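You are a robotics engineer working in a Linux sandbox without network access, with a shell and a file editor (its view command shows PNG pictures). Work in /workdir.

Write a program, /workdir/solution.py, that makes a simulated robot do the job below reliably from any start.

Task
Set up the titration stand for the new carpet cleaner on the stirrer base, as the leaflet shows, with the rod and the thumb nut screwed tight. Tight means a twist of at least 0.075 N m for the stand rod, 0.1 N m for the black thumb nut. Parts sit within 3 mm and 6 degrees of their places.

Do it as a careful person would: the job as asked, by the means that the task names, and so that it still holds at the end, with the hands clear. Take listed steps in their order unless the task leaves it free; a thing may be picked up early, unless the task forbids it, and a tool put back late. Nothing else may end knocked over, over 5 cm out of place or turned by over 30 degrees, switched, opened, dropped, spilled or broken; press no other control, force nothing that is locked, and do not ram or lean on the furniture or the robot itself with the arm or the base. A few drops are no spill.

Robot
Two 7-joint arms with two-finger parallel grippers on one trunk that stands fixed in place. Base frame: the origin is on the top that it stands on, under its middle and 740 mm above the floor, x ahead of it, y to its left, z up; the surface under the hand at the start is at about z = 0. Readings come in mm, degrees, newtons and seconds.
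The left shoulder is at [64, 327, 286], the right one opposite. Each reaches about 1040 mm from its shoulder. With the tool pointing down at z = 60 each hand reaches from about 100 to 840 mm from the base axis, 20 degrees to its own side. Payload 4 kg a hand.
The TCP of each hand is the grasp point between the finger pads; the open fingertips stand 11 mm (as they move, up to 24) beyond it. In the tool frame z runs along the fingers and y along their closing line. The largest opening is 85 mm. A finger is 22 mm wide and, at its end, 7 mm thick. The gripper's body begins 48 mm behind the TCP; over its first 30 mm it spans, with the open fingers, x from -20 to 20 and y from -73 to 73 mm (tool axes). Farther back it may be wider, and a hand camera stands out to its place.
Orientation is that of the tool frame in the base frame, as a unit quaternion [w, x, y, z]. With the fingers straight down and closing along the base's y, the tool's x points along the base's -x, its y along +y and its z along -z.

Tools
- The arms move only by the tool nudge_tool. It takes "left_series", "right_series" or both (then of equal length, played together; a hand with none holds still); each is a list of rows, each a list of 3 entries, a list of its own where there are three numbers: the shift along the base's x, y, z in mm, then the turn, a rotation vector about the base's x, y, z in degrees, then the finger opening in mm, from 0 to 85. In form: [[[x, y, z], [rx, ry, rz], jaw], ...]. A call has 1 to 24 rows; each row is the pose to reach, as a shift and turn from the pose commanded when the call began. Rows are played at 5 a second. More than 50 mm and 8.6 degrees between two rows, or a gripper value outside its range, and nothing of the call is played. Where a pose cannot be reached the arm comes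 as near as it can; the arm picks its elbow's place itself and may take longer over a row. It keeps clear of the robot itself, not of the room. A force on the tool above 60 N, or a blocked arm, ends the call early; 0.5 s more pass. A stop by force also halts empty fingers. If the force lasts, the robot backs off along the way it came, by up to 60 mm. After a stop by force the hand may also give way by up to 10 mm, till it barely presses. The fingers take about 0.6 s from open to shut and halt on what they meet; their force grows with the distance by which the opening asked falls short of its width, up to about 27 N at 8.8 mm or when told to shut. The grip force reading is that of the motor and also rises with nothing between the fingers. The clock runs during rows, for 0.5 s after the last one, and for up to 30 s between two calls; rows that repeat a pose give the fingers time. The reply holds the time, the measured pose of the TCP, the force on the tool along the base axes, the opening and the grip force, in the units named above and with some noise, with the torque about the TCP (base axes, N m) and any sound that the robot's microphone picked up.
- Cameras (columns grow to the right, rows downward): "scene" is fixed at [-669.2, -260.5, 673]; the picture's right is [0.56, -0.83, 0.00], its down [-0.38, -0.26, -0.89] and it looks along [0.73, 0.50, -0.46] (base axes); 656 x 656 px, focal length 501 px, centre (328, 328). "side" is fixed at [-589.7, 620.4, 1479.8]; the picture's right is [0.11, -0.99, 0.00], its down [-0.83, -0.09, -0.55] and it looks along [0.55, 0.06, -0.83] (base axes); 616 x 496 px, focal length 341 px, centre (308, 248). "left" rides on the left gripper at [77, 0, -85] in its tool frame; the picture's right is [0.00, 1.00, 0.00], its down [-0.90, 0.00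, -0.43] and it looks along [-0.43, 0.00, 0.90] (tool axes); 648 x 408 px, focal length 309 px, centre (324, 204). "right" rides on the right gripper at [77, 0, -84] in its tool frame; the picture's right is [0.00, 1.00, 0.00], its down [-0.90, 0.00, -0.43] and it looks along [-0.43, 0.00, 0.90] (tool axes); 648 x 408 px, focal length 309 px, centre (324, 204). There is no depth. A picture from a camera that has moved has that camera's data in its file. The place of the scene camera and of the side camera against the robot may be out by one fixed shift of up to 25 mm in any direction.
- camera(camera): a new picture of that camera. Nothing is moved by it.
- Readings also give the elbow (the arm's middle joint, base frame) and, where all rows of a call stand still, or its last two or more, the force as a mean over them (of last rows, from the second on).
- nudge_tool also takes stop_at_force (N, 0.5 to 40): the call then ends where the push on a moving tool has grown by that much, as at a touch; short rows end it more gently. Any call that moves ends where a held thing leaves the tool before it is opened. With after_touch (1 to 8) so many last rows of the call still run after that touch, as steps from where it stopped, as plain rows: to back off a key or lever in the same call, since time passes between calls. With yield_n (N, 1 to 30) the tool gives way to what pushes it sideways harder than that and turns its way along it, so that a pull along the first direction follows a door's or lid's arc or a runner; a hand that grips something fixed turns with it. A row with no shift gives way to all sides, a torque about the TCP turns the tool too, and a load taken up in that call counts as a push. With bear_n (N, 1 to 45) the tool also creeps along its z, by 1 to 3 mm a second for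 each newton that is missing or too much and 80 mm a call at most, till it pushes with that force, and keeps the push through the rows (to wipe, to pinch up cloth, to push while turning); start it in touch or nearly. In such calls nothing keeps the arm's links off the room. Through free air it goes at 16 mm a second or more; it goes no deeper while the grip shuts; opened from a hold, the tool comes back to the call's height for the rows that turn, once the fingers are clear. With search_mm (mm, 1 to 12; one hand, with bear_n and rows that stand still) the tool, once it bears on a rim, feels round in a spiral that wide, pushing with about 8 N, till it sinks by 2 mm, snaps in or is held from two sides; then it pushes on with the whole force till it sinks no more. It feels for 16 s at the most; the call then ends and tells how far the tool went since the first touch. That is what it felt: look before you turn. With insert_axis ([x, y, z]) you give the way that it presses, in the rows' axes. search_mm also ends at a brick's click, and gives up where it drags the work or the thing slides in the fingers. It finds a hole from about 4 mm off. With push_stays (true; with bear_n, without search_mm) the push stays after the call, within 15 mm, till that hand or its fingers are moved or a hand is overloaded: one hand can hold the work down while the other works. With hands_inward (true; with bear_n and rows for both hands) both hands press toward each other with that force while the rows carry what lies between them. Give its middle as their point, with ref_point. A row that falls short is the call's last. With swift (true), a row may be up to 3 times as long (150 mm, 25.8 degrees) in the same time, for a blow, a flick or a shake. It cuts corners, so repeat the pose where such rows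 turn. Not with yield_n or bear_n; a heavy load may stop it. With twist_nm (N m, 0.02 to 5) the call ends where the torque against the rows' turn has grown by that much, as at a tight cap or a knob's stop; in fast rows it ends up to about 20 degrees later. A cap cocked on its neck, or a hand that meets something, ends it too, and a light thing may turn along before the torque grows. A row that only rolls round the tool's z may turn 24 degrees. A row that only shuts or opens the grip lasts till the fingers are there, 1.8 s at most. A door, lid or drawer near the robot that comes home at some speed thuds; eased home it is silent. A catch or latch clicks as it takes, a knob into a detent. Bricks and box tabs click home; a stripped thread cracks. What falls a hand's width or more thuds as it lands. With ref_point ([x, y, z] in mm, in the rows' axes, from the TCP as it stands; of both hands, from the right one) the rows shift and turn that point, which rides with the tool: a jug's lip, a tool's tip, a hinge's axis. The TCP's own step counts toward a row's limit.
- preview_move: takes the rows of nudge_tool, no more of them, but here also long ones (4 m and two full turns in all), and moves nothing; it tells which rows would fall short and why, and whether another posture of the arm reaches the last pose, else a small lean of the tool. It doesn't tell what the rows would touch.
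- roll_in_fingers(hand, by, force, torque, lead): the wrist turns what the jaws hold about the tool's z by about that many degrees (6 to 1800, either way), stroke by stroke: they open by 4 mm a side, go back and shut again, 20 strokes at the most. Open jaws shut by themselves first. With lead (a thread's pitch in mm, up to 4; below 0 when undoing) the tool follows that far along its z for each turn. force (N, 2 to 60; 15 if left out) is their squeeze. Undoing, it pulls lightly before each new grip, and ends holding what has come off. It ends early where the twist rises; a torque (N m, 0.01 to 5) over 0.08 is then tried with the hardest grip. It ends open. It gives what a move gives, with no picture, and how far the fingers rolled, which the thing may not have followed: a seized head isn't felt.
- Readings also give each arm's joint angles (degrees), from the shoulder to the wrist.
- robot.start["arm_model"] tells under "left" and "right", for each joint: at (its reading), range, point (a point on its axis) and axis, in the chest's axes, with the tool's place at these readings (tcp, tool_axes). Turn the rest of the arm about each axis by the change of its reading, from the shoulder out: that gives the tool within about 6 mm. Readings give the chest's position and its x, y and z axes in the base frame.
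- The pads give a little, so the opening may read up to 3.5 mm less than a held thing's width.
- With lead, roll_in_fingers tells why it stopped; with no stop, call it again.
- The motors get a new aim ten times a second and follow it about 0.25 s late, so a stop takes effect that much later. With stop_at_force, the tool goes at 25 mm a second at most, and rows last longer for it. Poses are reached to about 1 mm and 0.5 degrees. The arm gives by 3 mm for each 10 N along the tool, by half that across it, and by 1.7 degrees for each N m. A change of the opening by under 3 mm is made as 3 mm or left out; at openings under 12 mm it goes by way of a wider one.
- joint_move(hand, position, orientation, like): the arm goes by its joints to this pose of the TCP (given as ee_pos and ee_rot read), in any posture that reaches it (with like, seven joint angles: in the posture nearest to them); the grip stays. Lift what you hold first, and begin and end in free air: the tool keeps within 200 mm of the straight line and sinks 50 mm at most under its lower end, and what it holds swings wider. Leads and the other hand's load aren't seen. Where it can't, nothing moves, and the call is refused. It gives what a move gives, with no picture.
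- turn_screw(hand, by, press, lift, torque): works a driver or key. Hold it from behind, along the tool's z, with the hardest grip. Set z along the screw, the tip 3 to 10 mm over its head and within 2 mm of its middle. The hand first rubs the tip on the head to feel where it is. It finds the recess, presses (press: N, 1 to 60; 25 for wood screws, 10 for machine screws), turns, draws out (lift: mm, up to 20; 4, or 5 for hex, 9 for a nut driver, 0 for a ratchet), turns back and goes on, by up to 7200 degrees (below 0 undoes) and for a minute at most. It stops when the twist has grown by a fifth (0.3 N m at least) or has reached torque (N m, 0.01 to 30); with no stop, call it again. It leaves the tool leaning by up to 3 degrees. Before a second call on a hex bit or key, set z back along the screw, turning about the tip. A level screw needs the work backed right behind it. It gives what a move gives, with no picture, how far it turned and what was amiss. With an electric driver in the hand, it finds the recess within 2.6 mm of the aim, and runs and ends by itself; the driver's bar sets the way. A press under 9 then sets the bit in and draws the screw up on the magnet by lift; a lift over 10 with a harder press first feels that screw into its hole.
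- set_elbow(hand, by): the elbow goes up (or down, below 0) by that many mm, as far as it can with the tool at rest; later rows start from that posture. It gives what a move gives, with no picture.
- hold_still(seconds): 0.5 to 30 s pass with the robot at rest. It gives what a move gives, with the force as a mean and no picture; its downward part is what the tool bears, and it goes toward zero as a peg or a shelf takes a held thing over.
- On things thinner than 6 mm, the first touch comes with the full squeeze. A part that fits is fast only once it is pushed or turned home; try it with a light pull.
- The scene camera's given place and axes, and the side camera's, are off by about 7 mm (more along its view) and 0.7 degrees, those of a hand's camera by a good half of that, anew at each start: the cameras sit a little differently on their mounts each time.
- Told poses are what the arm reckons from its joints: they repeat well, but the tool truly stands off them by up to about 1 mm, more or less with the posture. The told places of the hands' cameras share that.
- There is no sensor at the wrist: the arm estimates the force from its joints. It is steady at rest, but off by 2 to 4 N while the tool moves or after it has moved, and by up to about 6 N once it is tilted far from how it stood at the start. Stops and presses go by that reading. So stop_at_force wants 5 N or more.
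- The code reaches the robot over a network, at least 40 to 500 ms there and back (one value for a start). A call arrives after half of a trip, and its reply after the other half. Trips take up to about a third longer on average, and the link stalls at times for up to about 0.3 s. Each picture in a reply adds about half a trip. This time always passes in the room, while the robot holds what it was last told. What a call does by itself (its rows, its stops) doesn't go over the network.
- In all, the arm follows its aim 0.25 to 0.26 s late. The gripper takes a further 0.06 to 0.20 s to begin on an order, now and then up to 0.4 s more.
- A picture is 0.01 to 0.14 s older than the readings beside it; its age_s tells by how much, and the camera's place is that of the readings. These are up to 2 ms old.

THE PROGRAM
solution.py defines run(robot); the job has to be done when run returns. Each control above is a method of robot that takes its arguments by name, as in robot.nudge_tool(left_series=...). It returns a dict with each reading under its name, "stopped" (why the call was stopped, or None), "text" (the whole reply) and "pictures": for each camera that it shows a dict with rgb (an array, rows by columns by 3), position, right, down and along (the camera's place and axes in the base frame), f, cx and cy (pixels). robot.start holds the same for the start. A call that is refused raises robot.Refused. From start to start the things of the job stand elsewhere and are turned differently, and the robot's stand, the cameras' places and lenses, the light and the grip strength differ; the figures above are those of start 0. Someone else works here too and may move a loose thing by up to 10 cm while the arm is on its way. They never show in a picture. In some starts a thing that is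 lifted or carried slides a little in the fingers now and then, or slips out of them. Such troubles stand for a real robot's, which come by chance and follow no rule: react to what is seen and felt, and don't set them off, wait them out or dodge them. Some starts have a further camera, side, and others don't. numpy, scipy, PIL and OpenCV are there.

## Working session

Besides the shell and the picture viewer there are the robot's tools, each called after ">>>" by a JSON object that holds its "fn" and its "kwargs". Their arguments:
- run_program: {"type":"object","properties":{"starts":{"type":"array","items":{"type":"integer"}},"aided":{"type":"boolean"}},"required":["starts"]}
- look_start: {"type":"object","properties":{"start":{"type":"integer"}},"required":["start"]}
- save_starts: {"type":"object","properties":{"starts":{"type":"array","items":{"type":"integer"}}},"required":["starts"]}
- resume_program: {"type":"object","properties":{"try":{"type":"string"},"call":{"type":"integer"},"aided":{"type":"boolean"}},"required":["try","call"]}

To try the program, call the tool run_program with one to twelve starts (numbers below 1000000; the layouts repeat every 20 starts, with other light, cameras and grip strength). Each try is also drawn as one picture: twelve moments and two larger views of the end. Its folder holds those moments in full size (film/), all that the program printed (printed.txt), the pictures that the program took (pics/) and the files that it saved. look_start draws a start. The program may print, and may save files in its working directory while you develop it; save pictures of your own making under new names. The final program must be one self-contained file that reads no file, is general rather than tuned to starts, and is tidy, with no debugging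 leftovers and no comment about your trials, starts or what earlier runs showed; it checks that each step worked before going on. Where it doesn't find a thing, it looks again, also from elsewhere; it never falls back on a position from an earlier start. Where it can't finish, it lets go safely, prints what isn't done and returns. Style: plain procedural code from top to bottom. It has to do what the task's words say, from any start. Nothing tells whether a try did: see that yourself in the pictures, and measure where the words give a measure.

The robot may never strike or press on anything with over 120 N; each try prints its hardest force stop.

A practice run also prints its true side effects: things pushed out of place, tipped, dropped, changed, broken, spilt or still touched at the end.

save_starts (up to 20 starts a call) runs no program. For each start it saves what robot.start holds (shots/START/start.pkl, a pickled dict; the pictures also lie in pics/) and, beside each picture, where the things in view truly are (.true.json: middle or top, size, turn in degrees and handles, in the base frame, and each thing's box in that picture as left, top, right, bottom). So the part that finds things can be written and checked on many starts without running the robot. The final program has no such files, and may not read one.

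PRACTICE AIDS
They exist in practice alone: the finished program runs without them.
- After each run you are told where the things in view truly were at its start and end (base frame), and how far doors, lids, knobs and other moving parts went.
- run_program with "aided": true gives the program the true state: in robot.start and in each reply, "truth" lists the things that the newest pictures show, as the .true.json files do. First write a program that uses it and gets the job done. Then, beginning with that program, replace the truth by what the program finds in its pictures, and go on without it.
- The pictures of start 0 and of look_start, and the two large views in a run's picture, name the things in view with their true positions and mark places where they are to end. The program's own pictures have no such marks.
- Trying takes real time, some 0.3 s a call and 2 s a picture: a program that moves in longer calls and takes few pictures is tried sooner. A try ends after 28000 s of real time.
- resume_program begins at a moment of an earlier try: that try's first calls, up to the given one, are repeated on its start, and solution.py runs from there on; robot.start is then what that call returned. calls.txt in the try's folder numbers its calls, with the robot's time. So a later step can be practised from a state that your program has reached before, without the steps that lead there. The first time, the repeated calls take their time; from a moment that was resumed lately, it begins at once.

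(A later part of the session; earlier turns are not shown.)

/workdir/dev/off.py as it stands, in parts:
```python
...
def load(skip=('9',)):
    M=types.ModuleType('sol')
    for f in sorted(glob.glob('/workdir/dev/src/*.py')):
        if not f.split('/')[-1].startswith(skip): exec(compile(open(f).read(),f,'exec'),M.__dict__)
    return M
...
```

```bash
cd /workdir; sed -n 930,1380p solution.py
```

```text
    steps = steps[lag + 1:-lag - 1]
    before, middle, after = strength[:, :-2], strength[:, 1:-1], strength[:, 2:]
    peaks = np.where((middle >= before) & (middle > after), middle.clip(0), 0)
    best = np.arange(len(pixels)), (np.sqrt(peaks) * np.exp(-0.5 * (steps / reach) ** 2)).argmax(1)
    fine = (before - after)[best] / np.minimum((before + after - 2 * middle)[best], -1e-6) / 4
    return steps[best[1]] + fine.clip(-0.25, 0.25), peaks[best] / (2.5 + 0.05 * profile.mean((1, 2)))


def level_frame(name, pose):
    """A level frame in a thing: its own if it stands, one along its axis if it lies."""
    if not is_lying(pose):
        return np.eye(4)
    middle = apply(pose, [0, 0, height_of(name) / 2])
    return np.linalg.inv(pose) @ at(*middle, np.degrees(np.arctan2(pose[1, 2], pose[0, 2])))


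def fit(name, pose, views, freedom, reaches=WIDE, about=None, calibrate=False):
    """Move a thing until its outline lies on the pictures' edges.

    The freedom tells how far it may be off along and about the axes of a frame in the thing; the
    reaches, in pixels, how far edges are sought in each round. Gives the pose and the share of the
    visible outline that the pictures bear out (nan if it is hidden). Calibrating fits the mount too.
    """
    solids, about = screens_for(name), level_frame(name, pose) if about is None else about
    arm = state[views[0]["hand"]]
    spread = np.r_[freedom, MOUNT_FREEDOM if calibrate else []]
    spread[5] *= name not in ROUND or is_lying(about)
    change = np.r_[np.zeros(6), arm["mount"] if calibrate else []]
    free = np.nonzero(spread)[0]

    def pose_for(trial):
        return pose @ about @ offset(trial) @ np.linalg.inv(about)

    def pixels_of(view, points, trial):
        return project(view, apply(pose_for(trial), points), trial[6:] if calibrate else None)

    for reach in reaches:
        now, rows, misses, weights = pose_for(change), [], [], []
        for view in views:
            eye = apply(np.linalg.inv(now), camera_pose(view)[:3, 3])
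            points = outline(name, eye)
            own = [] if name == "beaker" else placed(now, LOOKS[name].get("solids", SHAPES[name]))
            points = points[in_sight(view, apply(now, points[:, :3]), solids + own)]
            if len(points) < 16:
                continue
            pixels = pixels_of(view, points[:, :3], change)
            normals = unit(pixels_of(view, points[:, :3] + 0.1 * points[:, 3:], change) - pixels)[:, ::-1] * [1, -1]
            width = 1.5 + view["focal"] / np.linalg.norm(eye - [0, 0, 60]) if name == "beaker" else None
            miss, strength = find_edges(view, pixels, normals, reach, width)
            moved = [pixels_of(view, points[:, :3], change + 0.01 * step) for step in np.eye(len(change))[free]]
            rows.append(((np.array(moved) - pixels) * normals).sum(-1).T / 0.01)
            misses.append(miss)
            weights.append(np.clip(strength - 0.7, 0, 1))
        if not rows:
            return pose, np.nan
        rows, misses, weights = np.vstack(rows), np.concatenate(misses), np.concatenate(weights)
        step = np.zeros(len(free))
        for _ in range(8):
            trust = weights / (1 + ((misses - rows @ step) / (reach / 4)) ** 2)
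            step = np.linalg.solve(rows.T * trust @ rows + np.diag(spread[free] ** -2.0),
                                   rows.T * trust @ misses - change[free] / spread[free] ** 2)
        change[free] += step
        if calibrate:
            arm["mount"] = change[6:].copy()
    return pose_for(change), np.sum(weights * (np.abs(misses - rows @ step) < 1.2)) / (len(weights) + 8)


# ---------------------------------------------------------------- searching pictures

def likeness(view, colour):
    """How much each pixel looks like a colour, from 0 to 1. A glint is a thin bright line, ink a dark one."""
    logs = np.log(view["image"] + 6)
    tints = cv2.transform(logs, np.array([[1 / 3, 1 / 3, 1 / 3], [1, -1, 0], [0, -1, 1]]))
    if colour == "glint":
        return np.clip((cv2.morphologyEx(tints[..., 0], cv2.MORPH_TOPHAT, np.ones((7, 7))) - 0.03) / 0.13, 0, 1)
    if colour == "ink":
        return np.clip((cv2.morphologyEx(logs.max(-1), cv2.MORPH_BLACKHAT, np.ones((7, 7))) - 0.03) / 0.3, 0, 1)
    few = tints[::4, ::4].reshape(-1, 3)
    off_green = np.abs(few[:, 1] + few[:, 2] + 0.33)
    table = np.median(few[np.argsort(off_green)[:max(300, np.sum(off_green < 0.12))]], 0)
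    middle, stray = np.array(COLOURS[colour])
    away = cv2.transform(tints, np.c_[np.diag(1 / stray), -(table + middle) / stray])
    return np.exp(-cv2.transform(away * away, np.ones((1, 3))) ** 2)


def evidence(views, colour, points, weights):
    """How much the pictures show a colour at an array of points, with a weight for each picture and point."""
    total = np.zeros(points.shape[:2], np.float32)
    for view, weight in zip(views, weights):
        if weight.any():
            total += weight * sample(likeness(view, colour), project(view, points))
    return total / (sum(weights) + 0.1)


def candidates(name, spots, views, centre, reach, count):
    """The places on the table, within reach of a point, where the pictures' colours suit a thing's spots best."""
    cell = 2.5 if name in PARTS else 4.0
    size = max(np.abs(points[:, :2]).max() for _, _, points in spots)
    steps = np.arange(-reach - size, reach + size, cell)
    grid = np.stack(np.meshgrid(steps + centre[0], steps + centre[1], [0.0]), -1)[:, :, 0]
    coarse, solids = grid[2::4, 2::4] + spots[0][2][0] * UP, screens_for(name)
    weights = [cv2.resize(in_sight(view, coarse.reshape(-1, 3), solids).reshape(coarse.shape[:2]).astype(np.float32),
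                          grid.shape[:2]) for view in views]
    if not any(weight.any() for weight in weights):
        return []
    unseen = 0.1 / (sum(weights) + 0.1)
    maps = [weight * (evidence(views, colour, grid + points[0] * UP, weights) + unseen * (weight < 0))
            for colour, weight, points in spots]
    marks = [spaced(points, max(cell, size / 6))[:, :3] for _, _, points in spots]
    is_round = all(np.ptp(np.linalg.norm(points[:, :2], axis=1)) < 0.1 for _, _, points in spots)
    best, best_yaw = np.full(grid.shape[:2], -1.0), np.zeros(grid.shape[:2])
    for yaw in np.arange(0, 360, 360 if is_round else min(15, 250 / size)):
        score = np.zeros(grid.shape[:2], np.float32)
        for values, points in zip(maps, marks):
            shifts = np.rint(apply(turn(2, yaw), points) / cell).astype(int)
            score += sum(np.roll(values, (-y, -x), (0, 1)) for x, y, _ in shifts) / len(shifts)
        best_yaw[score > best] = yaw
        best = np.maximum(best, score)
    best[np.abs(grid - centre)[..., :2].max(-1) > reach] = -1
    found = []
    for _ in range(count):
        peak = np.unravel_index(best.argmax(), best.shape)
        found.append((best[peak], at(*grid[peak], best_yaw[peak])))
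        best[np.linalg.norm(grid - grid[peak], axis=-1) < 15] = -1
    return found


def turned_to_mark(name, pose, views):
    """A round part's pose, turned about its axis to where the pictures show its spout, tap or label."""
    turns, score = turn(2, np.arange(0.0, 360, 1.25)), 0
    solids = screens_for(name) + placed(pose, [solid for solid in SHAPES[name] if solid[2] and name != "beaker"])
    for colour, weight, mark in LOOKS[name]["mark"]:
        ring, index = np.unique(apply(turns, mark).round(2).reshape(-1, 3), axis=0, return_inverse=True)
        points, onward = apply(pose, ring), apply(pose @ turn(2, 5.0), ring)
        weights = [in_sight(view, points, solids) * ((project(view, onward) - project(view, points)) ** 2).sum(-1)
                   for view in views]
        shown = evidence(views, colour, points[None], weights)[0]
        score = score + weight * shown[index.reshape(len(turns), -1)].mean(1)
    return pose @ turns[score.argmax()]


def on_table(name, pose):
    """The pose, raised or lowered until the part rests on the table."""
    body = [solid for solid in SHAPES[name] if solid[2]] or SHAPES[name]
    rims = np.vstack([rim(solid, level) for solid in body for level in (1, -1)])
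    return raised(pose, -apply(pose, rims)[:, 2].min())


def fallen_look(name):
    """A round part's pose as it lies along the x axis, and the spots that it then shows."""
    lean, colour, first, last = LOOKS[name]["fallen"]
    length, width = height_of(name), 2 * max(solid[2] for solid in SHAPES[name])
    rest = on_table(name, turn(1, lean) @ at(z=-length / 2))
    level = apply(rest, [0, 0, length / 2])[2]
    return rest, [(colour, 0.5, row((first - length / 2, last - length / 2), 0, level)),
                  ("table", -0.5, row((3 - length / 2, length / 2 - 3), 0, level)),
                  ("table", 0.6, rim(box(length + 14, width + 14, level, level)))]


def find(name, views, centre, reach, fallen=False):
    """Search the pictures for a thing on the table, and note its pose. Tells whether it was found."""
    rests = [(np.eye(4), LOOKS[name]["spots"])] if "spots" in LOOKS[name] else []
    best = SURE
    for rest, spots in rests + ([fallen_look(name)] if fallen and "fallen" in LOOKS[name] else []):
        for score, place in candidates(name, spots, views, centre * [1, 1, 0], reach, 3):
            for pose in [place @ rest, place @ turn(2, 180.0) @ rest][:(1 + is_lying(rest)) * (score > best)]:
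                pose, support = fit(name, pose, views, FLAT)
                if "mark" in LOOKS[name]:
                    pose = turned_to_mark(name, pose, views)
                if is_lying(rest):
                    pose = on_table(name, fit(name, pose, views, (2, 2, 1.5, 0, 2, 2), NARROW)[0])
                pose, support = fit(name, pose, views, FLAT, NARROW)
                if score * support > best:
                    best, world[name] = score * support, pose
    return best > SURE


# ---------------------------------------------------------------- looking round

# Bearings and distances from each shoulder, from which the hand cameras cover the table.
FAN = {"left": [(-15, 290), (15, 290), (45, 290), (30, 580), (7, 580), (-16, 580), (-40, 580), (-72, 330)],
       "right": [(-20, 330), (10, 330), (40, 330), (75, 250), (55, 540), (25, 580)]}
# Rolls, elevations and distances from which each hand camera looks at the stand.
ORBIT = [(-135, 70, 270), (-70, 60, 270), (0, 88, 250), (0, 55, 270), (70, 60, 270), (135, 70, 270)]
AHEAD = np.array([400.0, 100.0, 0.0])
# Loose parts in the order of the search: those that are found rule out places for the less marked ones.
LOOSE = ["electrode head", "burette arm", "long red spacer", "yellow vial", "green vial", "short black spacer",
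         "thumb nut", "beaker", "stir bar"]


def look_from(hand, pose):
    """A list with the picture from a tool pose; it is empty where the hand cannot safely get there."""
    if clearance(pose, hand_balls(hand), surroundings(hand)) < 30:
        return []
    try:
        travel(hand, pose)
    except Trouble:
        return []
    return [take_picture(hand)]


def look_at(hand, target, span, elevation, roll):
    """Look at a point from a distance; from farther or lower where the hand cannot get there.

    With no roll, the camera looks away from the shoulder.
    """
    for lower in (0, 20):
        facing = at(*target, bearing_to(hand, at(*target)) + 180 + roll) @ turn(1, elevation - lower - 64.5) @ DOWN
        for back in (span, span + 50, span + 100):
            views = look_from(hand, facing @ at(*(back * np.array([0.43, 0, -0.903]) - CAMERA)))
            if views:
                return views
    return []


def look_round(target, span, elevation, count):
    """Pictures of a point from several sides, by the nearer hand as far as it gets there."""
    views = []
    for hand in sorted(HANDS, key=lambda hand: abs(np.linalg.norm(target - SHOULDER[hand]) - 480)):
        for roll in (-135, -45, 45, 135, 90, 0, -90):
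            if len(views) < count and not state[hand]["load"]:
                park(other(hand))
                views += look_at(hand, target, span, elevation, roll)
    return views


def sweep_table(swing_by=0.0, lean=25.0):
    views = []
    for hand in HANDS:
        park(other(hand))
        for bearing, out in FAN[hand]:
            views += look_from(hand, near_shoulder(hand, bearing + swing_by, out, 350 if out > 500 else 380, lean))
    return views


def find_stand():
    views = []
    for hand, bearing, out in (("left", -45, 290), ("left", -20, 290), ("left", -60, 400), ("right", 40, 330)):
        views += look_from(hand, near_shoulder(hand, bearing, out, 380, 25))
        if views and find("stand", views[-1:], AHEAD, 500):
            return views
    raise Trouble("the stirrer base was not found")


def calibrate(views):
    """Fit each camera's mount to its pictures of the stand, and make both arms agree on the stand's place."""
    fitted = {}
    for hand in HANDS:
        own = [view for view in views if view["hand"] == hand]
        if own:
            pose, support = fit("stand", world["stand"], own, (8, 8, 0.5, 0, 0, 8), (14, 10, 7, 5, 3, 2, 1.5, 1.5),
                                calibrate=True)
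            if support > 0.5:
                fitted[hand] = pose
            else:
                state[hand]["mount"] = np.zeros(6)
    if fitted:
        mean = np.mean(list(fitted.values()), axis=0)
        world["stand"] = at(*mean[:2, 3], 0, heading(mean))
    for hand, pose in fitted.items():
        change = world["stand"][:3, 3] - pose[:3, 3]
        state[hand]["shift"] = state[hand]["shift"] + change
        state[hand]["aim"] = at(*change) @ state[hand]["aim"]
    return len(fitted) == 2


def find_all(names, views, fallen=False):
    """Find things all over the table, with more pictures from elsewhere where some are missing."""
    for swing_by, lean in ((12, 10), (-10, 35), (None, None)):
        names = [name for name in names if not find(name, views, apply(world["stand"], [-100, 0, 0]), 520, fallen)]
        if not names:
            return
        if lean:
            views += sweep_table(swing_by, lean)
    raise Trouble("not found: " + ", ".join(names))


def find_furniture(views):
    """Find the rack, and with it the parts in its slots, and the leaflet."""
    find_all(["rack", "leaflet"], views)
    for name, part in PARTS.items():
        if "slot" in part:
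            world[name] = world["rack"] @ part["slot"]
    state["clutter"] = CLUTTER


def survey():
    """Find the stand, calibrate both hand cameras on it, and find everything else on the table."""
    for hand in HANDS:
        draw_in(hand)
    views = find_stand() + sweep_table()
    calibrate(views)
    find_furniture(views)
    close_views = []
    for hand in HANDS[::-1]:
        park(other(hand))
        for roll, elevation, span in ORBIT:
            close_views += look_at(hand, apply(world["stand"], [0, 0, DECK]), span, elevation, roll)
    if not calibrate(views + close_views):
        raise Trouble("the stirrer base could not be measured")
    find_furniture(views)
    find_all(LOOSE, views)


def recognise(name, pose, views, freedom=FLAT):
    """Whether the pictures show a thing at about this pose; if so, note where it is exactly."""
    pose, support = fit(name, pose, views, freedom)
    seen = support > (0.36 if name == "beaker" or is_lying(pose) else 0.52)
    if seen:
        world[name] = pose
    return seen


def is_near(name, views, reach):
    """Whether the pictures show a thing in its seat or slot, or on the table, near where it is thought to be."""
    if world[name][2, 3] > 3 and not is_lying(world[name]):
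        if name == "stir bar" and any(shows_bar_in_beaker([view]) for view in views):
            return True
        if name != "stir bar" and recognise(name, world[name], views):
            if "mark" in LOOKS[name]:
                world[name] = turned_to_mark(name, world[name], views)
            return True
    return find(name, views, middle_of(name), reach, fallen=True)


def look_closely(name):
    """Look at a thing from all round, to be sure of how it lies and how it is turned. False if it is not there."""
    views = look_round(middle_of(name), 240, 58, 4)
    return not views or is_near(name, views, 25)


def look_for(name):
    """Find a thing that is not where it was thought to be: first close by, then all over the table."""
    stand, views = world["stand"], look_round(middle_of(name), 360, 72, 4)
    if not (views and is_near(name, views, 230) and look_closely(name)):
        find_all([name], sweep_table(), fallen=True)
        if not look_closely(name):
            raise Trouble(f"the {name} was not found")
    for part in seated:
        world[part] = world["stand"] @ np.linalg.inv(stand) @ world[part]


def lose(name, why="is not where it was"):
    """Note that a thing has to be looked for, and break off the step."""
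    lost.append(name)
    raise Trouble(f"the {name} {why}")


def is_in_view(name, view):
    """Whether a picture would show a good part of a thing."""
    return in_sight(view, apply(world[name], balls_of(SHAPES[name])[:, :3]), screens_for(name)).mean() > 0.4


def check_neighbours(name, view):
    """Make sure that the loose things round a part are still where its grip was planned for."""
    for thing in LOOSE:
        if thing != name and thing not in seated and apart(world[thing], world[name])[0] < 150:
            if is_in_view(thing, view) and fit(thing, world[thing], [view], FLAT)[1] < 0.2:
                lose(thing)


def check_place(name, view):
    """Measure a part afresh, and make sure that it is still where its grip was planned for."""
    before = world[name]
    if not recognise(name, before, [view]) and is_in_view(name, view):
        lose(name)
    if max(apart(world[name], before)) > 5:
        raise Trouble(f"the {name} has shifted")


def check_stand(view):
    """Measure the stand and its head afresh; what is on them goes along. Tells whether the picture showed both."""
    before = world["stand"]
    pose, support = fit("stand", before, [view], (1, 1, 0, 0, 0, 0.5), NARROW)
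    if support < 0.2 and is_in_view("stand", view):
        lose("stand")
    if support > 0.45:
        for name in ["stand"] + seated:
            world[name] = pose @ np.linalg.inv(before) @ world[name]
    head = "electrode head"
    return head in seated and recognise(head, world[head], [view], (0.5, 0.5, 0, 0, 0, 0.5)) and support > 0.45


# ---------------------------------------------------------------- handling the parts

# Sideways steps, on a sunflower spiral, that are tried in turn when a part catches on a rim.
PECKS = [0.3 * np.sqrt(i) * np.array([np.cos(2.4 * i), np.sin(2.4 * i)]) for i in range(60)]
# How far a part may creep in the fingers: across the pads, between them and down, and about those axes. Only on the
# parts named here does one picture from the hand show more than the slide down. The beaker hangs by its lip.
CREEP = {"long red spacer": (1.5, 0.5, 3, 0, 0, 2), "electrode head": (2, 0.5, 3, 0, 1.5, 2),
         "burette arm": (2, 0.5, 3, 0, 1.5, 2), "beaker": (1.5, 2, 4, 3, 3, 2)}


def is_empty(hand):
    return opening_of(hand) < 4.5


def tool_to_place(hand, pose):
    """The tool's pose that brings the held part to a pose."""
    return pose @ np.linalg.inv(state[hand]["load"][1])


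def check_hold(hand, lifted=True):
    """Check that the hand still has its part, and measure how far that has slid in the fingers. Gives the picture."""
    name, hold = state[hand]["load"]
    if is_empty(hand):
        raise Trouble(f"the {name} slipped out")
    view, grip = take_picture(hand), np.linalg.inv(hold)
    about = at(*grip[:3, 3], np.degrees(np.arctan2(-grip[0, 1], grip[1, 1])))
    freedom = CREEP.get(name, (0, 0.5, 3, 0, 0, 2)) if lifted else (0, 2, 0, 0, 0, 2)
    crept = [np.zeros(6)] + [side * step for step in np.diag(freedom)[[0, 3]] if step.any() for side in (1.3, -1.3)]
    guesses = [(slid, change, WIDE) for slid in (0, 7, -7, 14, 21) for change in crept]
    best, pose = 0.35, view["tool"] @ hold
    for slid, change, reaches in [(0, crept[0], NARROW)] + guesses * lifted:
        guess = raised(view["tool"] @ hold, -slid) @ about @ offset(change) @ np.linalg.inv(about)
        fitted, support = fit(name, guess, [view], freedom, reaches, about)
        if support > best + 0.07 * (reaches is WIDE) and name != "stir bar":
            best, pose = support, fitted
        if best > 0.8:
            break
    state[hand]["load"] = name, np.linalg.inv(view["tool"]) @ pose
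    view["screens"] += placed(pose, SHAPES[name])
    return view


def pick(name, plan):
    """Come down over a part in stages, checking its place on the way; grip it and lift it clear."""
    hand = plan["hand"]
    park(other(hand))
    state["grip"] = hand, world[name] @ plan["grip"]
    set_jaw(hand, plan["opening"], hold=0)
    travel(hand, raised(world[name] @ plan["grip"], plan["above"]), plan["swivels"][0])
    view = take_picture(hand)
    check_place(name, view)
    check_neighbours(name, view)
    slide(hand, raised(world[name] @ plan["grip"], plan["low"]))
    check_place(name, take_picture(hand))
    grasp = world[name] @ plan["grip"]
    slide(hand, raised(grasp, plan["low"]))
    if slide(hand, grasp, step=10, force=10):
        lose(name)
    set_jaw(hand, 0.0, hold=2)
    if abs(opening_of(hand) - plan["width"] + 1) > 4:
        set_jaw(hand, plan["opening"])
        lose(name)
    state[hand]["origin"] = world.pop(name), plan
    state[hand]["load"] = name, np.linalg.inv(measured(hand)) @ state[hand]["origin"][0]
    if name in seated:
        seated.remove(name)
    check_hold(hand, lifted=False)
    slide(hand, raised(grasp, plan["lift"]), step=20)
```

```bash
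cd /workdir; sed -n 1380,1844p solution.py
```

```text
    slide(hand, raised(grasp, plan["lift"]), step=20)
    check_hold(hand)


def touch_down(hand, goal):
    """Bring the held part over a goal and lower it until it touches. Gives how far it then stands over the goal."""
    tool = tool_to_place(hand, goal)
    slide(hand, raised(tool, state[hand]["aim"][2, 3] - tool[2, 3]), hold=2)
    lag = (tool - measured(hand))[:2, 3]
    slide(hand, at(*lag, -3) @ tool, step=2, force=7)
    if is_empty(hand):
        raise Trouble(f"the {state[hand]['load'][0]} slipped out")
    return measured(hand)[2, 3] - tool[2, 3]


def lower(hand, goal, slack):
    """Lower the held part to within the slack of its goal, feeling sideways where it catches on a rim."""
    centre, aside, level, tries = np.zeros(2), np.zeros(2), np.inf, 0
    while (short := touch_down(hand, at(*aside) @ goal)) > slack:
        rise(hand, 4)
        if short < level - 4:
            centre, level, tries = aside, short, 0
        if tries == len(PECKS):
            raise Trouble(f"the {state[hand]['load'][0]} does not go down")
        if tries % 15 == 0:
            check_hold(hand)
        aside, tries = centre + PECKS[tries], tries + 1


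def sight_rod_end(hand):
    """The rod can swing between the pads: find its lower end, which shows dark against the white deck."""
    view = check_hold(hand)
    name, hold = state[hand]["load"]
    holds = turn(1, np.arange(-7, 7, 0.1)) @ hold
    x, y, _ = apply(np.linalg.inv(hold), CAMERA)
    ends = view["tool"] @ holds @ turn(2, np.degrees(np.arctan2(y, x)))
    inner, outer = (sample(brightness_of(view), project(view, apply(ends, arc(6, 0, -60, 60) + [side, 0, 0])))
                    for side in (-0.8, 0.8))
    scores = np.tanh((outer - inner) / 0.5).mean(-1)
    if scores.max() > 0.35:
        state[hand]["load"] = name, holds[scores.argmax()]


def lower_rod(hand, goal):
    """Lower the rod until it stands on the thread of its stud, neither on top of the stud nor beside it."""
    for aside in PECKS[::5]:
        sight_rod_end(hand)
        if abs(touch_down(hand, at(*aside) @ goal) - THREAD - 0.5) < 4:
            return
        rise(hand, 60 - (state[hand]["aim"] - tool_to_place(hand, goal))[2, 3])
    raise Trouble("the stand rod does not go onto its stud")


def straighten_head(hand, name):
    """The head has some play, and a part that goes into it can push it round: draw it back by that part."""
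    for _ in range(4):
        seen = check_stand(check_hold(hand, lifted=False))
        askew = heading(np.linalg.inv(world["stand"]) @ world["electrode head"])
        shift = np.radians(askew) * (PARTS[name]["seat"][1, 3] - ROD_Y) * world["stand"][:3, 0]
        if not seen or abs(askew) < 0.45 or slide(hand, at(*shift) @ state[hand]["aim"], step=1, hold=1, force=8):
            return


def let_go(hand, pose, height):
    """Open the fingers and rise, leaving the part at this pose."""
    name = state[hand]["load"][0]
    for spare in (-3, 0.2, 4) if name == "stir bar" else (8,):
        set_jaw(hand, state[hand]["origin"][1]["width"] + spare)
    state[hand]["load"], world[name] = None, pose
    rise(hand, height)


def confirm_seat(hand, name):
    """Check from where the hand is that a part stands where it was put, and measure it."""
    freedom = (0.5, 0.5, 3, 0, 0, 0) if "torque" in PARTS[name] else (3, 3, 0, 0, 0, 4)
    if not recognise(name, world[name], [take_picture(hand)], freedom):
        lose(name)


def check_twist(name):
    """A round part can twist in the fingers: see from all round where its tap or label points."""
    views = look_round(middle_of(name), 240, 58, 4)
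    if views and recognise(name, world[name], views, (1, 1, 0, 0, 0, 0)):
        world[name] = turned_to_mark(name, world[name], views)
        recognise(name, world[name], views, (1, 1, 0, 0, 0, 8))


def put(name, plan, place=None):
    """Carry the held part to a resting place or, with none, to its seat."""
    hand, drop = plan["hand"], BAR_DROP if name == "stir bar" and place is None else 0.0
    thread = THREAD if "torque" in PARTS[name] and place is None else 0.0

    def goal():
        return (seat_of(name) if place is None else place) @ turn(2, plan["turn"])

    def over_goal(height):
        return raised(tool_to_place(hand, goal()), drop + height)

    travel(hand, over_goal(plan["hover"]), plan["swivels"][1])
    view = check_hold(hand)
    if place is None:
        check_stand(view)
    slide(hand, over_goal(plan["hover"]))
    if name == "stand rod" and place is None:
        lower_rod(hand, goal())
    elif not drop:
        lower(hand, goal(), 4.5 if name in ("electrode head", "burette arm") else 10.5)
    elif slide(hand, over_goal(0), step=10, force=8):
        raise Trouble("the fingers met the beaker")
    if name in IN_HEAD and place is None:
        straighten_head(hand, name)
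    let_go(hand, raised(goal(), thread), plan["hover"])
    if drop:
        look_into_beaker(hand)
    else:
        confirm_seat(hand, name)


def put_back(hand):
    """Set what the hand holds down where it came from or, failing that, on a free place."""
    name, (origin, plan) = state[hand]["load"][0], state[hand]["origin"]
    for goal in [origin] + [on_table(name, at(*(place - origin)[:3, 3]) @ origin) for place in free_places(name)[:3]]:
        try:
            over = raised(tool_to_place(hand, goal), plan["lift"] + 15)
            travel(hand, over, plan["swivels"][0] if goal is origin else None)
            lower(hand, goal, 25)
            let_go(hand, goal, plan["lift"])
            return
        except Trouble:
            if not state[hand]["load"] or is_empty(hand):
                raise
            draw_up(hand)
    raise Trouble(f"the {name} could not be set down")


def draw_up(hand):
    """Raise a hand until it is clear of the table and of the things on it, as far as the arm allows."""
    column, solids = state[hand]["aim"], obstacles()[len(TRUNK):] + TABLE
    while clearance(column, hand_balls(hand), solids) < 30 and column[2, 3] < 420:
        column = raised(column, 10)
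    if column[2, 3] > state[hand]["aim"][2, 3]:
        try:
            slide(hand, column, step=10, force=20)
        except Trouble as trouble:
            print(f"Rising: {trouble}.")


# ---------------------------------------------------------------- screwing

STROKE = 150.0      # how far the wrist rolls at a time


def plan_screwing(name, opening):
    """The hand, and the grip on the seated part from which its wrist rolls most freely."""
    width, point, rolls = PARTS[name]["width"], PARTS[name]["grips"][0], np.arange(0.0, STROKE + 1, 15)
    grips = seat_of(name) @ np.array([[grip_on(width, point, yaw - roll, 0.0) for roll in rolls] for yaw in YAWS])
    costs, choices = stroke_costs(grips, width, opening, 70, obstacles(without=[name]), [])[0], []
    for hand in HANDS:
        smooth = np.abs(np.diff(postures(hand, grips)[:, :, 0, 6], axis=1)).max(-1) < 30
        total = np.where(smooth, costs[hand].mean(-1) + costs[hand].max(-1), np.inf)
        choices.append((total.min(), hand, total.argmin()))
    cost, hand, best = min(choices)
    if not np.isfinite(cost):
        raise Trouble(f"no hand can turn the {name}")
    return hand, grips[best, 0]


def screw(name):
    """Turn a part that stands on its thread down until it is tight."""
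    opening, level = PARTS[name]["width"] + 10, seat_of(name)[2, 3]
    hand, grip = plan_screwing(name, opening)
    park(other(hand))
    state["grip"] = hand, grip
    set_jaw(hand, opening, hold=0)
    travel(hand, raised(grip, 75), 0.0)
    confirm_seat(hand, name)
    for stroke in range(30):
        height = np.clip(world[name][2, 3] - level, -1.0, THREAD)
        if slide(hand, raised(grip, height), opening, step=10, force=None if stroke else 10):
            raise Trouble(f"the fingers met something at the {name}")
        reply = state["robot"].roll_in_fingers(hand=hand, by=STROKE, force=15, torque=PARTS[name]["torque"], lead=1.0)
        state["readings"] = reply
        state[hand]["aim"] = measured(hand)
        world[name] = raised(world[name], -reply["fingers rolled"] / 360)
        if reply["stopped"]:
            break
    rise(hand, 70)
    world[name] = seat_of(name)
    confirm_seat(hand, name)
    if "torque asked for" not in str(reply["stopped"]) or world[name][2, 3] > level + 3:
        raise Trouble(f"the {name} did not come tight on its seat")
    world[name] = seat_of(name)


# ---------------------------------------------------------------- the stir bar

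PROBE = "temperature probe"
POKE_HOVER = 105.0      # how high the probe's tip is carried between two pushes
FLOOR_RADIUS = 24.5     # how far from the beaker's middle the probe's tip may go
# Where the probe's tip can touch the bar, and the way that it pushes there, in the bar's frame.
PUSHES = [(np.array(point) * side, np.array(way) * side) for side in (1, -1) for point, way in
          [((along, -6, 0), (0, 1, 0)) for along in (-10, -5, 0, 5, 10)] + [((-16.5, 0, 0), (1, 0, 0))]]


def best_bar_pose(views, poses, margin, contrast):
    """Of many poses, the one in which the bar is most evenly brighter than what is round it, and its score."""
    edge = np.vstack([spaced(LOOKS["stir bar"]["lines"][0], 1.5), [[15.2, 0, 4, 0, 1, 0], [-15.2, 0, 4, 0, -1, 0]] * 3])
    sides = [apply(poses, edge[:, :3] + side * np.cross(UP, edge[:, 3:])) for side in (margin, -margin)]
    scores = 0
    for view in views:
        inner, outer = (sample(brightness_of(view), project(view, points)) for points in sides)
        scores = scores + np.tanh((inner - outer) / contrast).mean(-1) / len(views)
    return poses[scores.argmax()], scores.max()


def poses_round(pose, reach, pitch, swing, angle):
    """A grid of poses, shifted and turned from a pose."""
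    steps = np.arange(-reach, reach + pitch / 2, pitch)
    shifts = np.array([at(x, y) for x in steps for y in steps])
    return (pose @ shifts[:, None] @ turn(2, np.arange(-swing, swing, angle))).reshape(-1, 4, 4)


def shows_bar_in_beaker(views):
    """Whether the pictures, taken together, show the stir bar on the beaker's floor; if so, note where."""
    seat = seat_of("stir bar")
    views = [view for view in views if in_sight(view, apply(seat, circle(15, 4)), []).all()]
    if not views:
        return False
    poses = poses_round(seat, 22, 1, 90, 6)
    inside = np.linalg.norm(apply(poses, row((-13, 13), 0, 0, 2)) - seat[:3, 3], axis=-1).max(-1) < FLOOR_RADIUS
    pose = best_bar_pose(views, poses[inside], 0.8, 0.08)[0]
    pose, score = best_bar_pose(views, poses_round(pose, 1, 0.25, 5, 0.5), 0.8, 0.08)
    if score < 0.7 - 0.05 * len(views):
        return False
    world["stir bar"] = best_bar_pose(views, poses_round(pose, 1, 0.25, 5, 0.5), 1.2, 0.3)[0]
    return True


def look_into_beaker(hand):
    """Find the stir bar from over the beaker. Reflections can mislead: it counts as centred only from all sides."""
    x, y, _ = state[hand]["aim"][:3, 1]
    facing = at(z=state[hand]["aim"][2, 3], yaw=np.degrees(np.arctan2(-x, y))) @ turn(1, 10.0) @ DOWN
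    views, seen = [], False
    for aside in ((0, 0), (24, 0), (-12, 21), (-12, -21)):
        pose = at(*(seat_of("stir bar")[:3, 3] - apply(facing, CAMERA))[:2] + aside) @ facing
        while clearance(pose, hand_balls(hand), obstacles()) < 12:
            pose = raised(pose, 10)
        travel(hand, pose)
        views.append(check_hold(hand) if state[hand]["load"] else take_picture(hand))
        check_stand(views[-1])
        seen = shows_bar_in_beaker(views)
        if seen and not bar_is_centred():
            break
    if not seen:
        lose("stir bar")


def bar_error(bar):
    """How far the bar is off its seat: the distance and the angle."""
    bar = np.linalg.inv(seat_of("stir bar")) @ bar
    return np.linalg.norm(bar[:2, 3]), abs(wrapped(2 * heading(bar))) / 2


def bar_is_centred():
    off, askew = bar_error(world["stir bar"])
    return off < 1.9 and askew < 3.4


def best_push():
    """Start and end of the push that brings the bar nearest to its seat; an off-centre push also turns it.

    Where the bar lies at the wall, the tip comes down on its sloping flank and wedges it away.
    """
    bar, centre, best = world["stir bar"], seat_of("stir bar")[:3, 3], (np.inf, None, None)
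    own_seat = apply(world["stand"], PARTS[PROBE]["seat"][:3, 3] * [1, 1, 0]) + centre * UP
    for point, way in PUSHES:
        gaps = [gap for gap in np.arange(3.5, -2.6, -1)
                if np.linalg.norm(apply(bar, point - way * gap) - centre) < FLOOR_RADIUS]
        lever = np.cross(point, way)[2]
        for length in np.arange(0.5, 8.1, 0.5) if gaps else []:
            ends = apply(bar, [point - way * gaps[0], point + way * length])
            share = length / (100 + lever ** 2)
            off, askew = bar_error(bar @ at(*(100 * share * way), np.degrees(lever * share)))
            cost = np.hypot(off, askew / 3) + max(0.0, 1.5 - gaps[0])
            cost += 2 * (np.linalg.norm(ends - own_seat, axis=1).min() < 4)
            if cost < best[0]:
                best = cost, *ends
    return best[1:]


def poke(hand, probe, shift, swivel):
    """Lower the held probe to a pose, push by a level shift unless its tip has stopped too high, and rise again."""
    travel(hand, raised(tool_to_place(hand, probe), POKE_HOVER), swivel)
    check_hold(hand)
    tool = tool_to_place(hand, probe)
    slide(hand, raised(tool, POKE_HOVER))
    if slide(hand, tool, step=4, force=7):
        rise(hand, 1.5)
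    height = state[hand]["aim"][2, 3] - tool[2, 3]
    if height < 4.5:
        slide(hand, at(*shift[:2], height) @ tool, step=1.0, force=7)
        slide(hand, at(*-unit(shift)) @ state[hand]["aim"])
    rise(hand, POKE_HOVER - height)


def centre_bar():
    """The fingers cannot reach the beaker's floor: where the bar has rolled aside, nudge it with the steel probe."""
    goal = raised(seat_of("stir bar"), 2.0)
    plan = None if bar_is_centred() else plan_move(PROBE, goal, None, "stir bar")
    if plan is None:
        return
    hand, probe = plan["hand"], goal @ turn(2, plan["turn"])
    pick(PROBE, plan)
    travel(hand, raised(tool_to_place(hand, probe), POKE_HOVER), plan["swivels"][1])
    look_into_beaker(hand)
    for _ in range(20):
        if bar_is_centred():
            break
        start, end = best_push()
        poke(hand, at(*(start - goal[:3, 3])[:2]) @ probe, end - start, plan["swivels"][1])
        look_into_beaker(hand)
    put_back(hand)


def ways_out():
    """Poses for the probe, with the pushes that send the bar towards a place where it has a grip; the nearest first."""
    bar, solids, place = world["stir bar"], obstacles(without=["stir bar"]), free_places("stir bar")[0]
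    for reach, slant, (point, way) in itertools.product(range(30, 181, 30), (0, 15, -15, 30, -30), PUSHES):
        probe, way = at(*apply(bar, point - 4 * way)[:2], 2.5), apply(turn(2, heading(bar) + slant), way)
        path = probe[:3, 3] + way * np.arange(0, reach + 35, 3)[:, None]
        if not point[:2].all() and distance(path, solids).min() > 5:
            world["stir bar"] = at(*reach * way) @ bar
            has_grip = plan_move("stir bar", place, None)
            world["stir bar"] = bar
            if has_grip:
                yield probe, min(reach + 10, 50) * way


def rake_bar():
    """Where the bar lies in a gap that is too narrow for the hand, push it on with the steel probe."""
    for probe, shift in ways_out():
        plan = plan_move(PROBE, at(*shift / 2) @ probe, None, "stir bar")
        if plan:
            hand, probes, width = plan["hand"], probe @ turn(2, YAWS), plan["width"]
            tools = np.array([at(*shift * share) @ probes @ plan["grip"] for share in np.linspace(0, 1, 5)])
            costs, swivels = stroke_costs(tools, width, width, POKE_HOVER, obstacles(without=[PROBE]), [])
            best = costs[hand].sum(0).argmin()
            if np.isfinite(costs[hand][:, best]).all():
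                pick(PROBE, plan)
                lost.append("stir bar")
                poke(hand, probes[best], shift, swivels[hand][0, best])
                recover()
                return
    lose("stir bar", "lies out of reach")


# ---------------------------------------------------------------- the job

def note_drop(hand):
    """A part has left the fingers: it is thought to be back where it came from, on its seat, or under the hand."""
    name, hold = state[hand]["load"]
    under = at(*(measured(hand) @ hold)[:2, 3])
    places = [state[hand]["origin"][0], seat_of(name), under]
    world[name] = next(place for place in places if np.linalg.norm((place - under)[:2, 3]) < 20)
    state[hand]["load"] = None
    lost.append(name)


def free_hands():
    """Bring both hands up, and set down what they hold."""
    for hand in HANDS:
        if state[hand]["load"]:
            set_jaw(hand, 0.0, hold=2)
            if is_empty(hand):
                note_drop(hand)
        draw_up(hand)
        if state[hand]["load"]:
            put_back(hand)


def recover():
    """After trouble: free the hands, and find the things that went astray."""
    free_hands()
    while lost:
        look_for(lost[0])
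        lost.pop(0)


def is_on_seat(name):
    off = (np.linalg.inv(seat_of(name)) @ world[name])[:3, 3]
    if name == "stir bar":
        return np.linalg.norm(off) < FLOOR_RADIUS
    askew = apart(world[name], turned_like(name, seat_of(name), world[name]))[1]
    is_down = off[2] < 4 + THREAD * ("torque" in PARTS[name])
    return is_down and np.linalg.norm(off[:2]) < 3 and askew < (5 if name == "beaker" else 3.5)


def bring_to_seat(name):
    """Move a part to its seat or, where no grip allows that yet, make way for that move."""
    if name in VIALS and world[name][2, 3] < 3 and not look_closely(name):
        lose(name)
    plan = plan_to_seat(name)
    move = (name, plan, None) if plan else plan_making_way(name)
    if move:
        pick(*move[:2])
        put(*move)
    elif name == "stir bar":
        rake_bar()
    else:
        lose(name, "lies out of reach")


def install(name):
    """Set up one part, starting over after any trouble."""
    troubled = False
    for attempt in range(18):
        try:
            state["grip"] = None
            if troubled:
                recover()
                troubled = False
            if not is_on_seat(name):
                bring_to_seat(name)
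                if name in VIALS + ["burette"] and is_on_seat(name) and attempt < 5:
                    check_twist(name)
            if is_on_seat(name):
                if name not in seated:
                    seated.append(name)
                if "torque" in PARTS[name]:
                    screw(name)
                if name == "stir bar":
                    centre_bar()
                return
        except (Trouble, state["robot"].Refused) as trouble:
            print(f"{name}: {trouble}")
            troubled = True
            if state["grip"]:
                mishaps.append(state["grip"])
    raise Trouble(f"the {name} could not be set up")


def run(robot):
    for record in (world, seated, lost, mishaps):
        record.clear()
    state.update(robot=robot, readings=robot.start, clutter=285.0)
    for hand in HANDS:
        state[hand] = dict(jaw=85.0, load=None, trail=[], mount=np.zeros(6), shift=np.zeros(3))
        state[hand]["aim"] = measured(hand)
    to_do = list(PARTS)
    try:
        survey()
        while to_do:
            install(to_do[0])
            to_do.pop(0)
    except (Trouble, robot.Refused) as trouble:
        print(f"Stopped: {trouble}.")
    if "stir bar" in seated and not bar_is_centred():
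        to_do.append("centring the stir bar")
    try:
        free_hands()
        for hand in HANDS if "stand" in world else []:
            park(hand)
    except (Trouble, robot.Refused) as trouble:
        to_do.append(f"drawing the hands back ({trouble})")
    print("Not done: " + ", ".join(to_do) + "." if to_do else "The titration stand is set up.")
```

```bash
cd /workdir; for d in runs/041_start*; do echo -n "$d: "; grep "twist .* vial" $d/log.txt | awk '{for(i=1;i<=NF;i++) if($i=="yaw") y=$(i+1); printf "%s est %s err %s | ", $3, $6, y}'; echo; done; for d in runs/041_start*; do echo -n "$d: "; grep "find .* vial" $d/log.txt | awk '{for(i=1;i<=NF;i++) if($i=="yaw") y=$(i+1); printf "%s %s | ", $3, y}'; echo; done; cat dev/src/90_dev.py; cat dev/build.sh; ls runs/041_start90 runs/041_start90/pics | head -30
```

```text
runs/041_start72: yellow est -2.5 err 1 | green est -1.2 err -1 | 
runs/041_start73: yellow est -6.2 err -3 | yellow est 1.2 err -3 | green est -1.2 err -2 | 
runs/041_start74: yellow est -1.2 err -0 | green est -0.0 err -0 | 
runs/041_start75: yellow est -2.5 err -1 | green est -0.0 err -2 | 
runs/041_start76: yellow est 2.5 err 1 | green est -1.2 err -0 | 
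runs/041_start77: yellow est 0.0 err -1 | green est -1.2 err -1 | 
runs/041_start78: yellow est -0.0 err -1 | green est 0.0 err -0 | 
runs/041_start79: yellow est -2.5 err -0 | green est -1.2 err -0 | 
runs/041_start80: yellow est -35.0 err -32 | yellow est 32.5 err 1 | yellow est 2.5 err 3 | green est 0.0 err -1 | 
runs/041_start86: yellow est -1.2 err -1 | green est -1.2 err -1 | 
runs/041_start88: yellow est -1.2 err 0 | green est -2.5 err -0 | 
runs/041_start90: yellow est -3.7 err -5 | yellow est 1.3 err -3 | green est -0.0 err -1 | 
runs/041_start72: yellow 9 | green 1 | yellow 3 | green -0 | 
runs/041_start73: yellow 0 | green -1 | yellow 3 | green -1 | 
runs/041_start74: yellow 1 | green 0 | yellow 1 | green 0 | 
runs/041_start75: yellow 2 | green 0 | yellow 1 | green -2 | 
runs/041_start76: yellow 0 | green 0 | yellow -2 | green 2 | 
runs/041_start77: yellow 3 | green -2 | yellow -1 | green -0 | 
runs/041_start78: yellow 2 | green -63 | yellow -0 | green -0 | 
runs/041_start79: yellow 1 | green 35 | yellow 2 | green -1 | green -62 | green 120 | green 2 | 
runs/041_start80: yellow 1 | green -6 | yellow 4 | green -0 | 
runs/041_start86: yellow 1 | green 3 | yellow 1 | green 1 | 
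runs/041_start88: yellow -0 | green 5 | yellow 1 | green 2 | 
runs/041_start90: yellow 2 | green -1 | yellow -2 | green -1 | 


# ---------------------------------------------------------------- development only
import pickle, sys, time
TRUE = {'titration beaker':'beaker','large stir bar':'stir bar','long red spacer':'long red spacer','short black spacer':'short black spacer','electrode head':'electrode head','plug-head pH electrode':'pH electrode','temperature probe':'temperature probe','short burette':'burette','burette arm':'burette arm','burette funnel':'funnel','green cleaner vial':'green vial','yellow cleaner vial':'yellow vial','stand rod':'stand rod','black thumb nut':'thumb nut','leaflet':'leaflet','titration stirrer base':'stand'}
np.set_printoptions(precision=1, suppress=True, linewidth=200)
SEEN = {}
def note(*a):
    with open('log.txt', 'a') as f: print('%6.1f' % state['readings']['time_s'], *a, file=f)
def keep(hand):
    r = state['last']
    for t in r.get('truth') or []:
        if t['name'] in TRUE and 'centre' in t:
            n = TRUE[t['name']]
            SEEN[n] = at(t['centre'][0], t['centre'][1], t['foot_top_z'][0], t['yaw']) @ at(y={'stand': 6.5, 'burette': -4.5, 'leaflet': -96.5}.get(n, 0)), t['tilt']
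    if 'stand' in SEEN: SEEN['rack'] = SEEN['stand'][0] @ at(250, 40), 0
    f = sys._getframe(2)
    m = dict(hand=hand, tag='%s:%s' % (f.f_code.co_name, f.f_locals.get('name', '')), caller=f.f_back.f_code.co_name, pic=r['pictures'][hand], truth=r.get('truth'), tool=at(*-state[hand]['shift']) @ measured(hand), opening=opening_of(hand), joints={h: joints_of(h) for h in HANDS}, load=state[hand]['load'], world=dict(world), seated=list(seated), t=state['readings']['time_s'], cal={h: (state[h]['mount'].copy(), state[h]['shift'].copy()) for h in HANDS})
    with open('meta.pkl', 'ab') as f: pickle.dump(m, f)
def miss(name, pose):
    if name not in SEEN: return ''
    return 'err %s yaw %.0f tilt %s' % (pose[:3, 3] - SEEN[name][0][:3, 3], wrapped(heading(pose) - heading(SEEN[name][0])), SEEN[name][1])
def report():
    note('END cpu %.0f' % time.process_time())
def EXP(): return False
#!/bin/sh
# build.sh [final]
if [ "$1" = final ]; then
  cat /workdir/dev/src/[1-8]*.py | grep -v '# dev$' > /workdir/solution.py
else
  cat /workdir/dev/src/*.py > /workdir/solution.py
fi
python3 -m py_compile /workdir/solution.py; wc -l /workdir/solution.py
runs/041_start90:
calls.txt
film
film.png
log.txt
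meta.pkl
pics
printed.txt
solution.py

runs/041_start90/pics:
000_left.json
000_left.png
000_right.json
000_right.png
000_scene.json
000_scene.png
000_side.json
000_side.png
009_left.json
009_left.png
014_left.json
014_left.png
018_left.json
018_left.png
022_left.json
022_left.png
025_left.json
025_left.png
030_left.json
```

```bash
cd /workdir; cat > /tmp/w/vl.py <<'EOF'
import pickle, sys, numpy as np, cv2, glob
sys.path.insert(0,'/workdir')
import importlib.util
spec=importlib.util.spec_from_file_location('S','/workdir/runs/041_start90/solution.py'); S=importlib.util.module_from_spec(spec); spec.loader.exec_module(S)
def metas(d):
    out=[]
    with open(d+'/meta.pkl','rb') as f:
        while True:
            try: out.append(pickle.load(f))
            except EOFError: return out
ms=metas('runs/041_start80')
for i,m in enumerate(ms):
    if m['t']>1300: print(i,m['t'],m['hand'],m['tag'],m['caller'],[ (t['name'],t.get('yaw')) for t in m['truth'] or [] if 'vial' in t['name']])
EOF
python3 /tmp/w/vl.py | tail -70; cat /tmp/w/r3.py | head -60
```

```text
115 1443.8 left confirm_seat:thumb nut screw [('green cleaner vial', 134.0), ('yellow cleaner vial', -90.0)]
116 1453.0 left pick:funnel bring_to_seat [('green cleaner vial', 134.0), ('yellow cleaner vial', -90.0)]
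117 1455.5 left pick:funnel bring_to_seat [('green cleaner vial', 134.0), ('yellow cleaner vial', -90.0)]
118 1461.5 left check_hold:funnel pick [('green cleaner vial', 134.0), ('yellow cleaner vial', -90.0)]
119 1464.5 left check_hold:funnel pick [('green cleaner vial', 134.0), ('yellow cleaner vial', -90.0)]
120 1470.9 left check_hold:funnel put [('green cleaner vial', 134.0), ('yellow cleaner vial', -90.0)]
121 1484.7 left confirm_seat:funnel put [('green cleaner vial', 134.0), ('yellow cleaner vial', -90.0)]
122 1495.6 left look_from: look_at [('green cleaner vial', 134.0), ('yellow cleaner vial', -90.0)]
123 1502.5 left look_from: look_at [('green cleaner vial', 134.0), ('yellow cleaner vial', -90.0)]
124 1510.2 left look_from: look_at [('green cleaner vial', 134.0), ('yellow cleaner vial', -90.0)]
125 1517.0 left look_from: look_at [('green cleaner vial', 134.0), ('yellow cleaner vial', -90.0)]
126 1531.4 left pick:yellow vial bring_to_seat [('green cleaner vial', 134.0), ('yellow cleaner vial', -90.0)]
127 1534.1 left pick:yellow vial bring_to_seat [('green cleaner vial', 134.0), ('yellow cleaner vial', -90.0)]
128 1540.5 left check_hold:yellow vial pick [('green cleaner vial', 134.0), ('yellow cleaner vial', -90.0)]
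129 1544.0 left check_hold:yellow vial pick [('green cleaner vial', 134.0), ('yellow cleaner vial', -90.0)]
130 1552.3 left check_hold:yellow vial put [('green cleaner vial', 134.0), ('yellow cleaner vial', -138.0)]
131 1567.6 left confirm_seat:yellow vial put [('green cleaner vial', 134.0), ('yellow cleaner vial', -138.0)]
132 1585.8 right look_from: look_at [('green cleaner vial', 134.0), ('yellow cleaner vial', -138.0)]
133 1593.3 right look_from: look_at [('green cleaner vial', 134.0), ('yellow cleaner vial', -138.0)]
134 1599.0 right look_from: look_at [('green cleaner vial', 134.0), ('yellow cleaner vial', -138.0)]
135 1603.5 right look_from: look_at [('green cleaner vial', 134.0), ('yellow cleaner vial', -138.0)]
136 1608.4 right pick:yellow vial bring_to_seat [('green cleaner vial', 134.0), ('yellow cleaner vial', -138.0)]
137 1610.9 right pick:yellow vial bring_to_seat [('green cleaner vial', 134.0), ('yellow cleaner vial', -138.0)]
138 1617.1 right check_hold:yellow vial pick [('green cleaner vial', 134.0), ('yellow cleaner vial', -138.0)]
139 1620.2 right check_hold:yellow vial pick [('green cleaner vial', 134.0), ('yellow cleaner vial', -138.0)]
140 1624.6 right check_hold:yellow vial put [('green cleaner vial', 134.0), ('yellow cleaner vial', -103.0)]
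141 1639.8 right confirm_seat:yellow vial put [('green cleaner vial', 134.0), ('yellow cleaner vial', -103.0)]
142 1653.9 right look_from: look_at [('green cleaner vial', 134.0), ('yellow cleaner vial', -103.0)]
143 1661.2 right look_from: look_at [('green cleaner vial', 134.0), ('yellow cleaner vial', -103.0)]
144 1666.9 right look_from: look_at [('green cleaner vial', 134.0), ('yellow cleaner vial', -103.0)]
145 1671.4 right look_from: look_at [('green cleaner vial', 134.0), ('yellow cleaner vial', -103.0)]
146 1677.9 right pick:yellow vial bring_to_seat [('green cleaner vial', 134.0), ('yellow cleaner vial', -103.0)]
147 1680.3 right pick:yellow vial bring_to_seat [('green cleaner vial', 134.0), ('yellow cleaner vial', -103.0)]
148 1686.8 right check_hold:yellow vial pick [('green cleaner vial', 134.0), ('yellow cleaner vial', -103.0)]
149 1689.9 right check_hold:yellow vial pick [('green cleaner vial', 134.0), ('yellow cleaner vial', -103.0)]
150 1694.2 right check_hold:yellow vial put [('green cleaner vial', 134.0), ('yellow cleaner vial', -135.0)]
151 1709.3 right confirm_seat:yellow vial put [('green cleaner vial', 134.0), ('yellow cleaner vial', -135.0)]
152 1721.7 right look_from: look_at [('green cleaner vial', 134.0), ('yellow cleaner vial', -135.0)]
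153 1729.1 right look_from: look_at [('green cleaner vial', 134.0), ('yellow cleaner vial', -135.0)]
154 1734.8 right look_from: look_at [('green cleaner vial', 134.0), ('yellow cleaner vial', -135.0)]
155 1739.2 right look_from: look_at [('green cleaner vial', 134.0), ('yellow cleaner vial', -135.0)]
156 1756.6 left look_from: look_at [('green cleaner vial', 134.0), ('yellow cleaner vial', -135.0)]
157 1763.7 left look_from: look_at [('green cleaner vial', 134.0), ('yellow cleaner vial', -135.0)]
158 1770.0 left look_from: look_at [('green cleaner vial', 134.0), ('yellow cleaner vial', -135.0)]
159 1776.8 left look_from: look_at [('green cleaner vial', 134.0), ('yellow cleaner vial', -135.0)]
160 1789.7 left pick:green vial bring_to_seat [('green cleaner vial', 134.0), ('yellow cleaner vial', -135.0)]
161 1792.3 left pick:green vial bring_to_seat [('green cleaner vial', 134.0), ('yellow cleaner vial', -135.0)]
162 1798.8 left check_hold:green vial pick [('green cleaner vial', 135.0), ('yellow cleaner vial', -135.0)]
163 1802.1 left check_hold:green vial pick [('green cleaner vial', 135.0), ('yellow cleaner vial', -135.0)]
164 1809.9 left check_hold:green vial put [('green cleaner vial', -134.0), ('yellow cleaner vial', -135.0)]
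165 1826.2 left confirm_seat:green vial put [('green cleaner vial', -134.0), ('yellow cleaner vial', -135.0)]
166 1838.4 right look_from: look_at [('green cleaner vial', -134.0), ('yellow cleaner vial', -135.0)]
167 1844.7 right look_from: look_at [('green cleaner vial', -134.0), ('yellow cleaner vial', -135.0)]
168 1851.3 right look_from: look_at [('green cleaner vial', -134.0), ('yellow cleaner vial', -135.0)]
169 1856.0 right look_from: look_at [('green cleaner vial', -134.0), ('yellow cleaner vial', -135.0)]
from b1 import *
import pickle,sys,time
np.set_printoptions(precision=1,suppress=True,linewidth=200)
TN={v:k for k,v in NAMES.items()}
log=[]; M.note=lambda *a: log.append(a)
for name in sys.argv[1:]:
  ds=pickle.load(open('/tmp/w/hold_%s.pkl'%name.replace(' ','_'),'rb')); E=[]; t0=time.process_time()
  for m in ds:
    t=[t for t in m['truth'] if t['name']==TN[name]]
    if not t or m['caller'] not in ('put','lower'): continue
    t=t[0]; v=setup(m); p0=v['tool']@m['load'][1]
    if M.is_lying(p0): continue
    M.take_picture=lambda h:v
    M.check_hold(m['hand']); p=v['tool']@M.state[m['hand']]['load'][1]
    h=M.height_of(name); c=M.apply(p,[0,4.5*(name=='burette'),h/2])-t['centre']; s=float(log[-1][2]); tilt=np.degrees(np.arccos(min(1,p[2,2])))
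    E.append([*c,s])
    if np.abs(c).max()>2.6 or s<0.45 or abs(tilt-t['tilt'])>1.6: print('  ',m['run'],'%6.0f'%m['t'],m['caller'].ljust(5),'%.2f'%s,c,'moved',log[-1][5],'tilt %.1f'%tilt,t['tilt'])
  E=np.array(E); print(name,len(E),E.mean(0),E.std(0),'%.2f'%E[:,3].mean(),'%.1fs'%((time.process_time()-t0)/len(E)))
```

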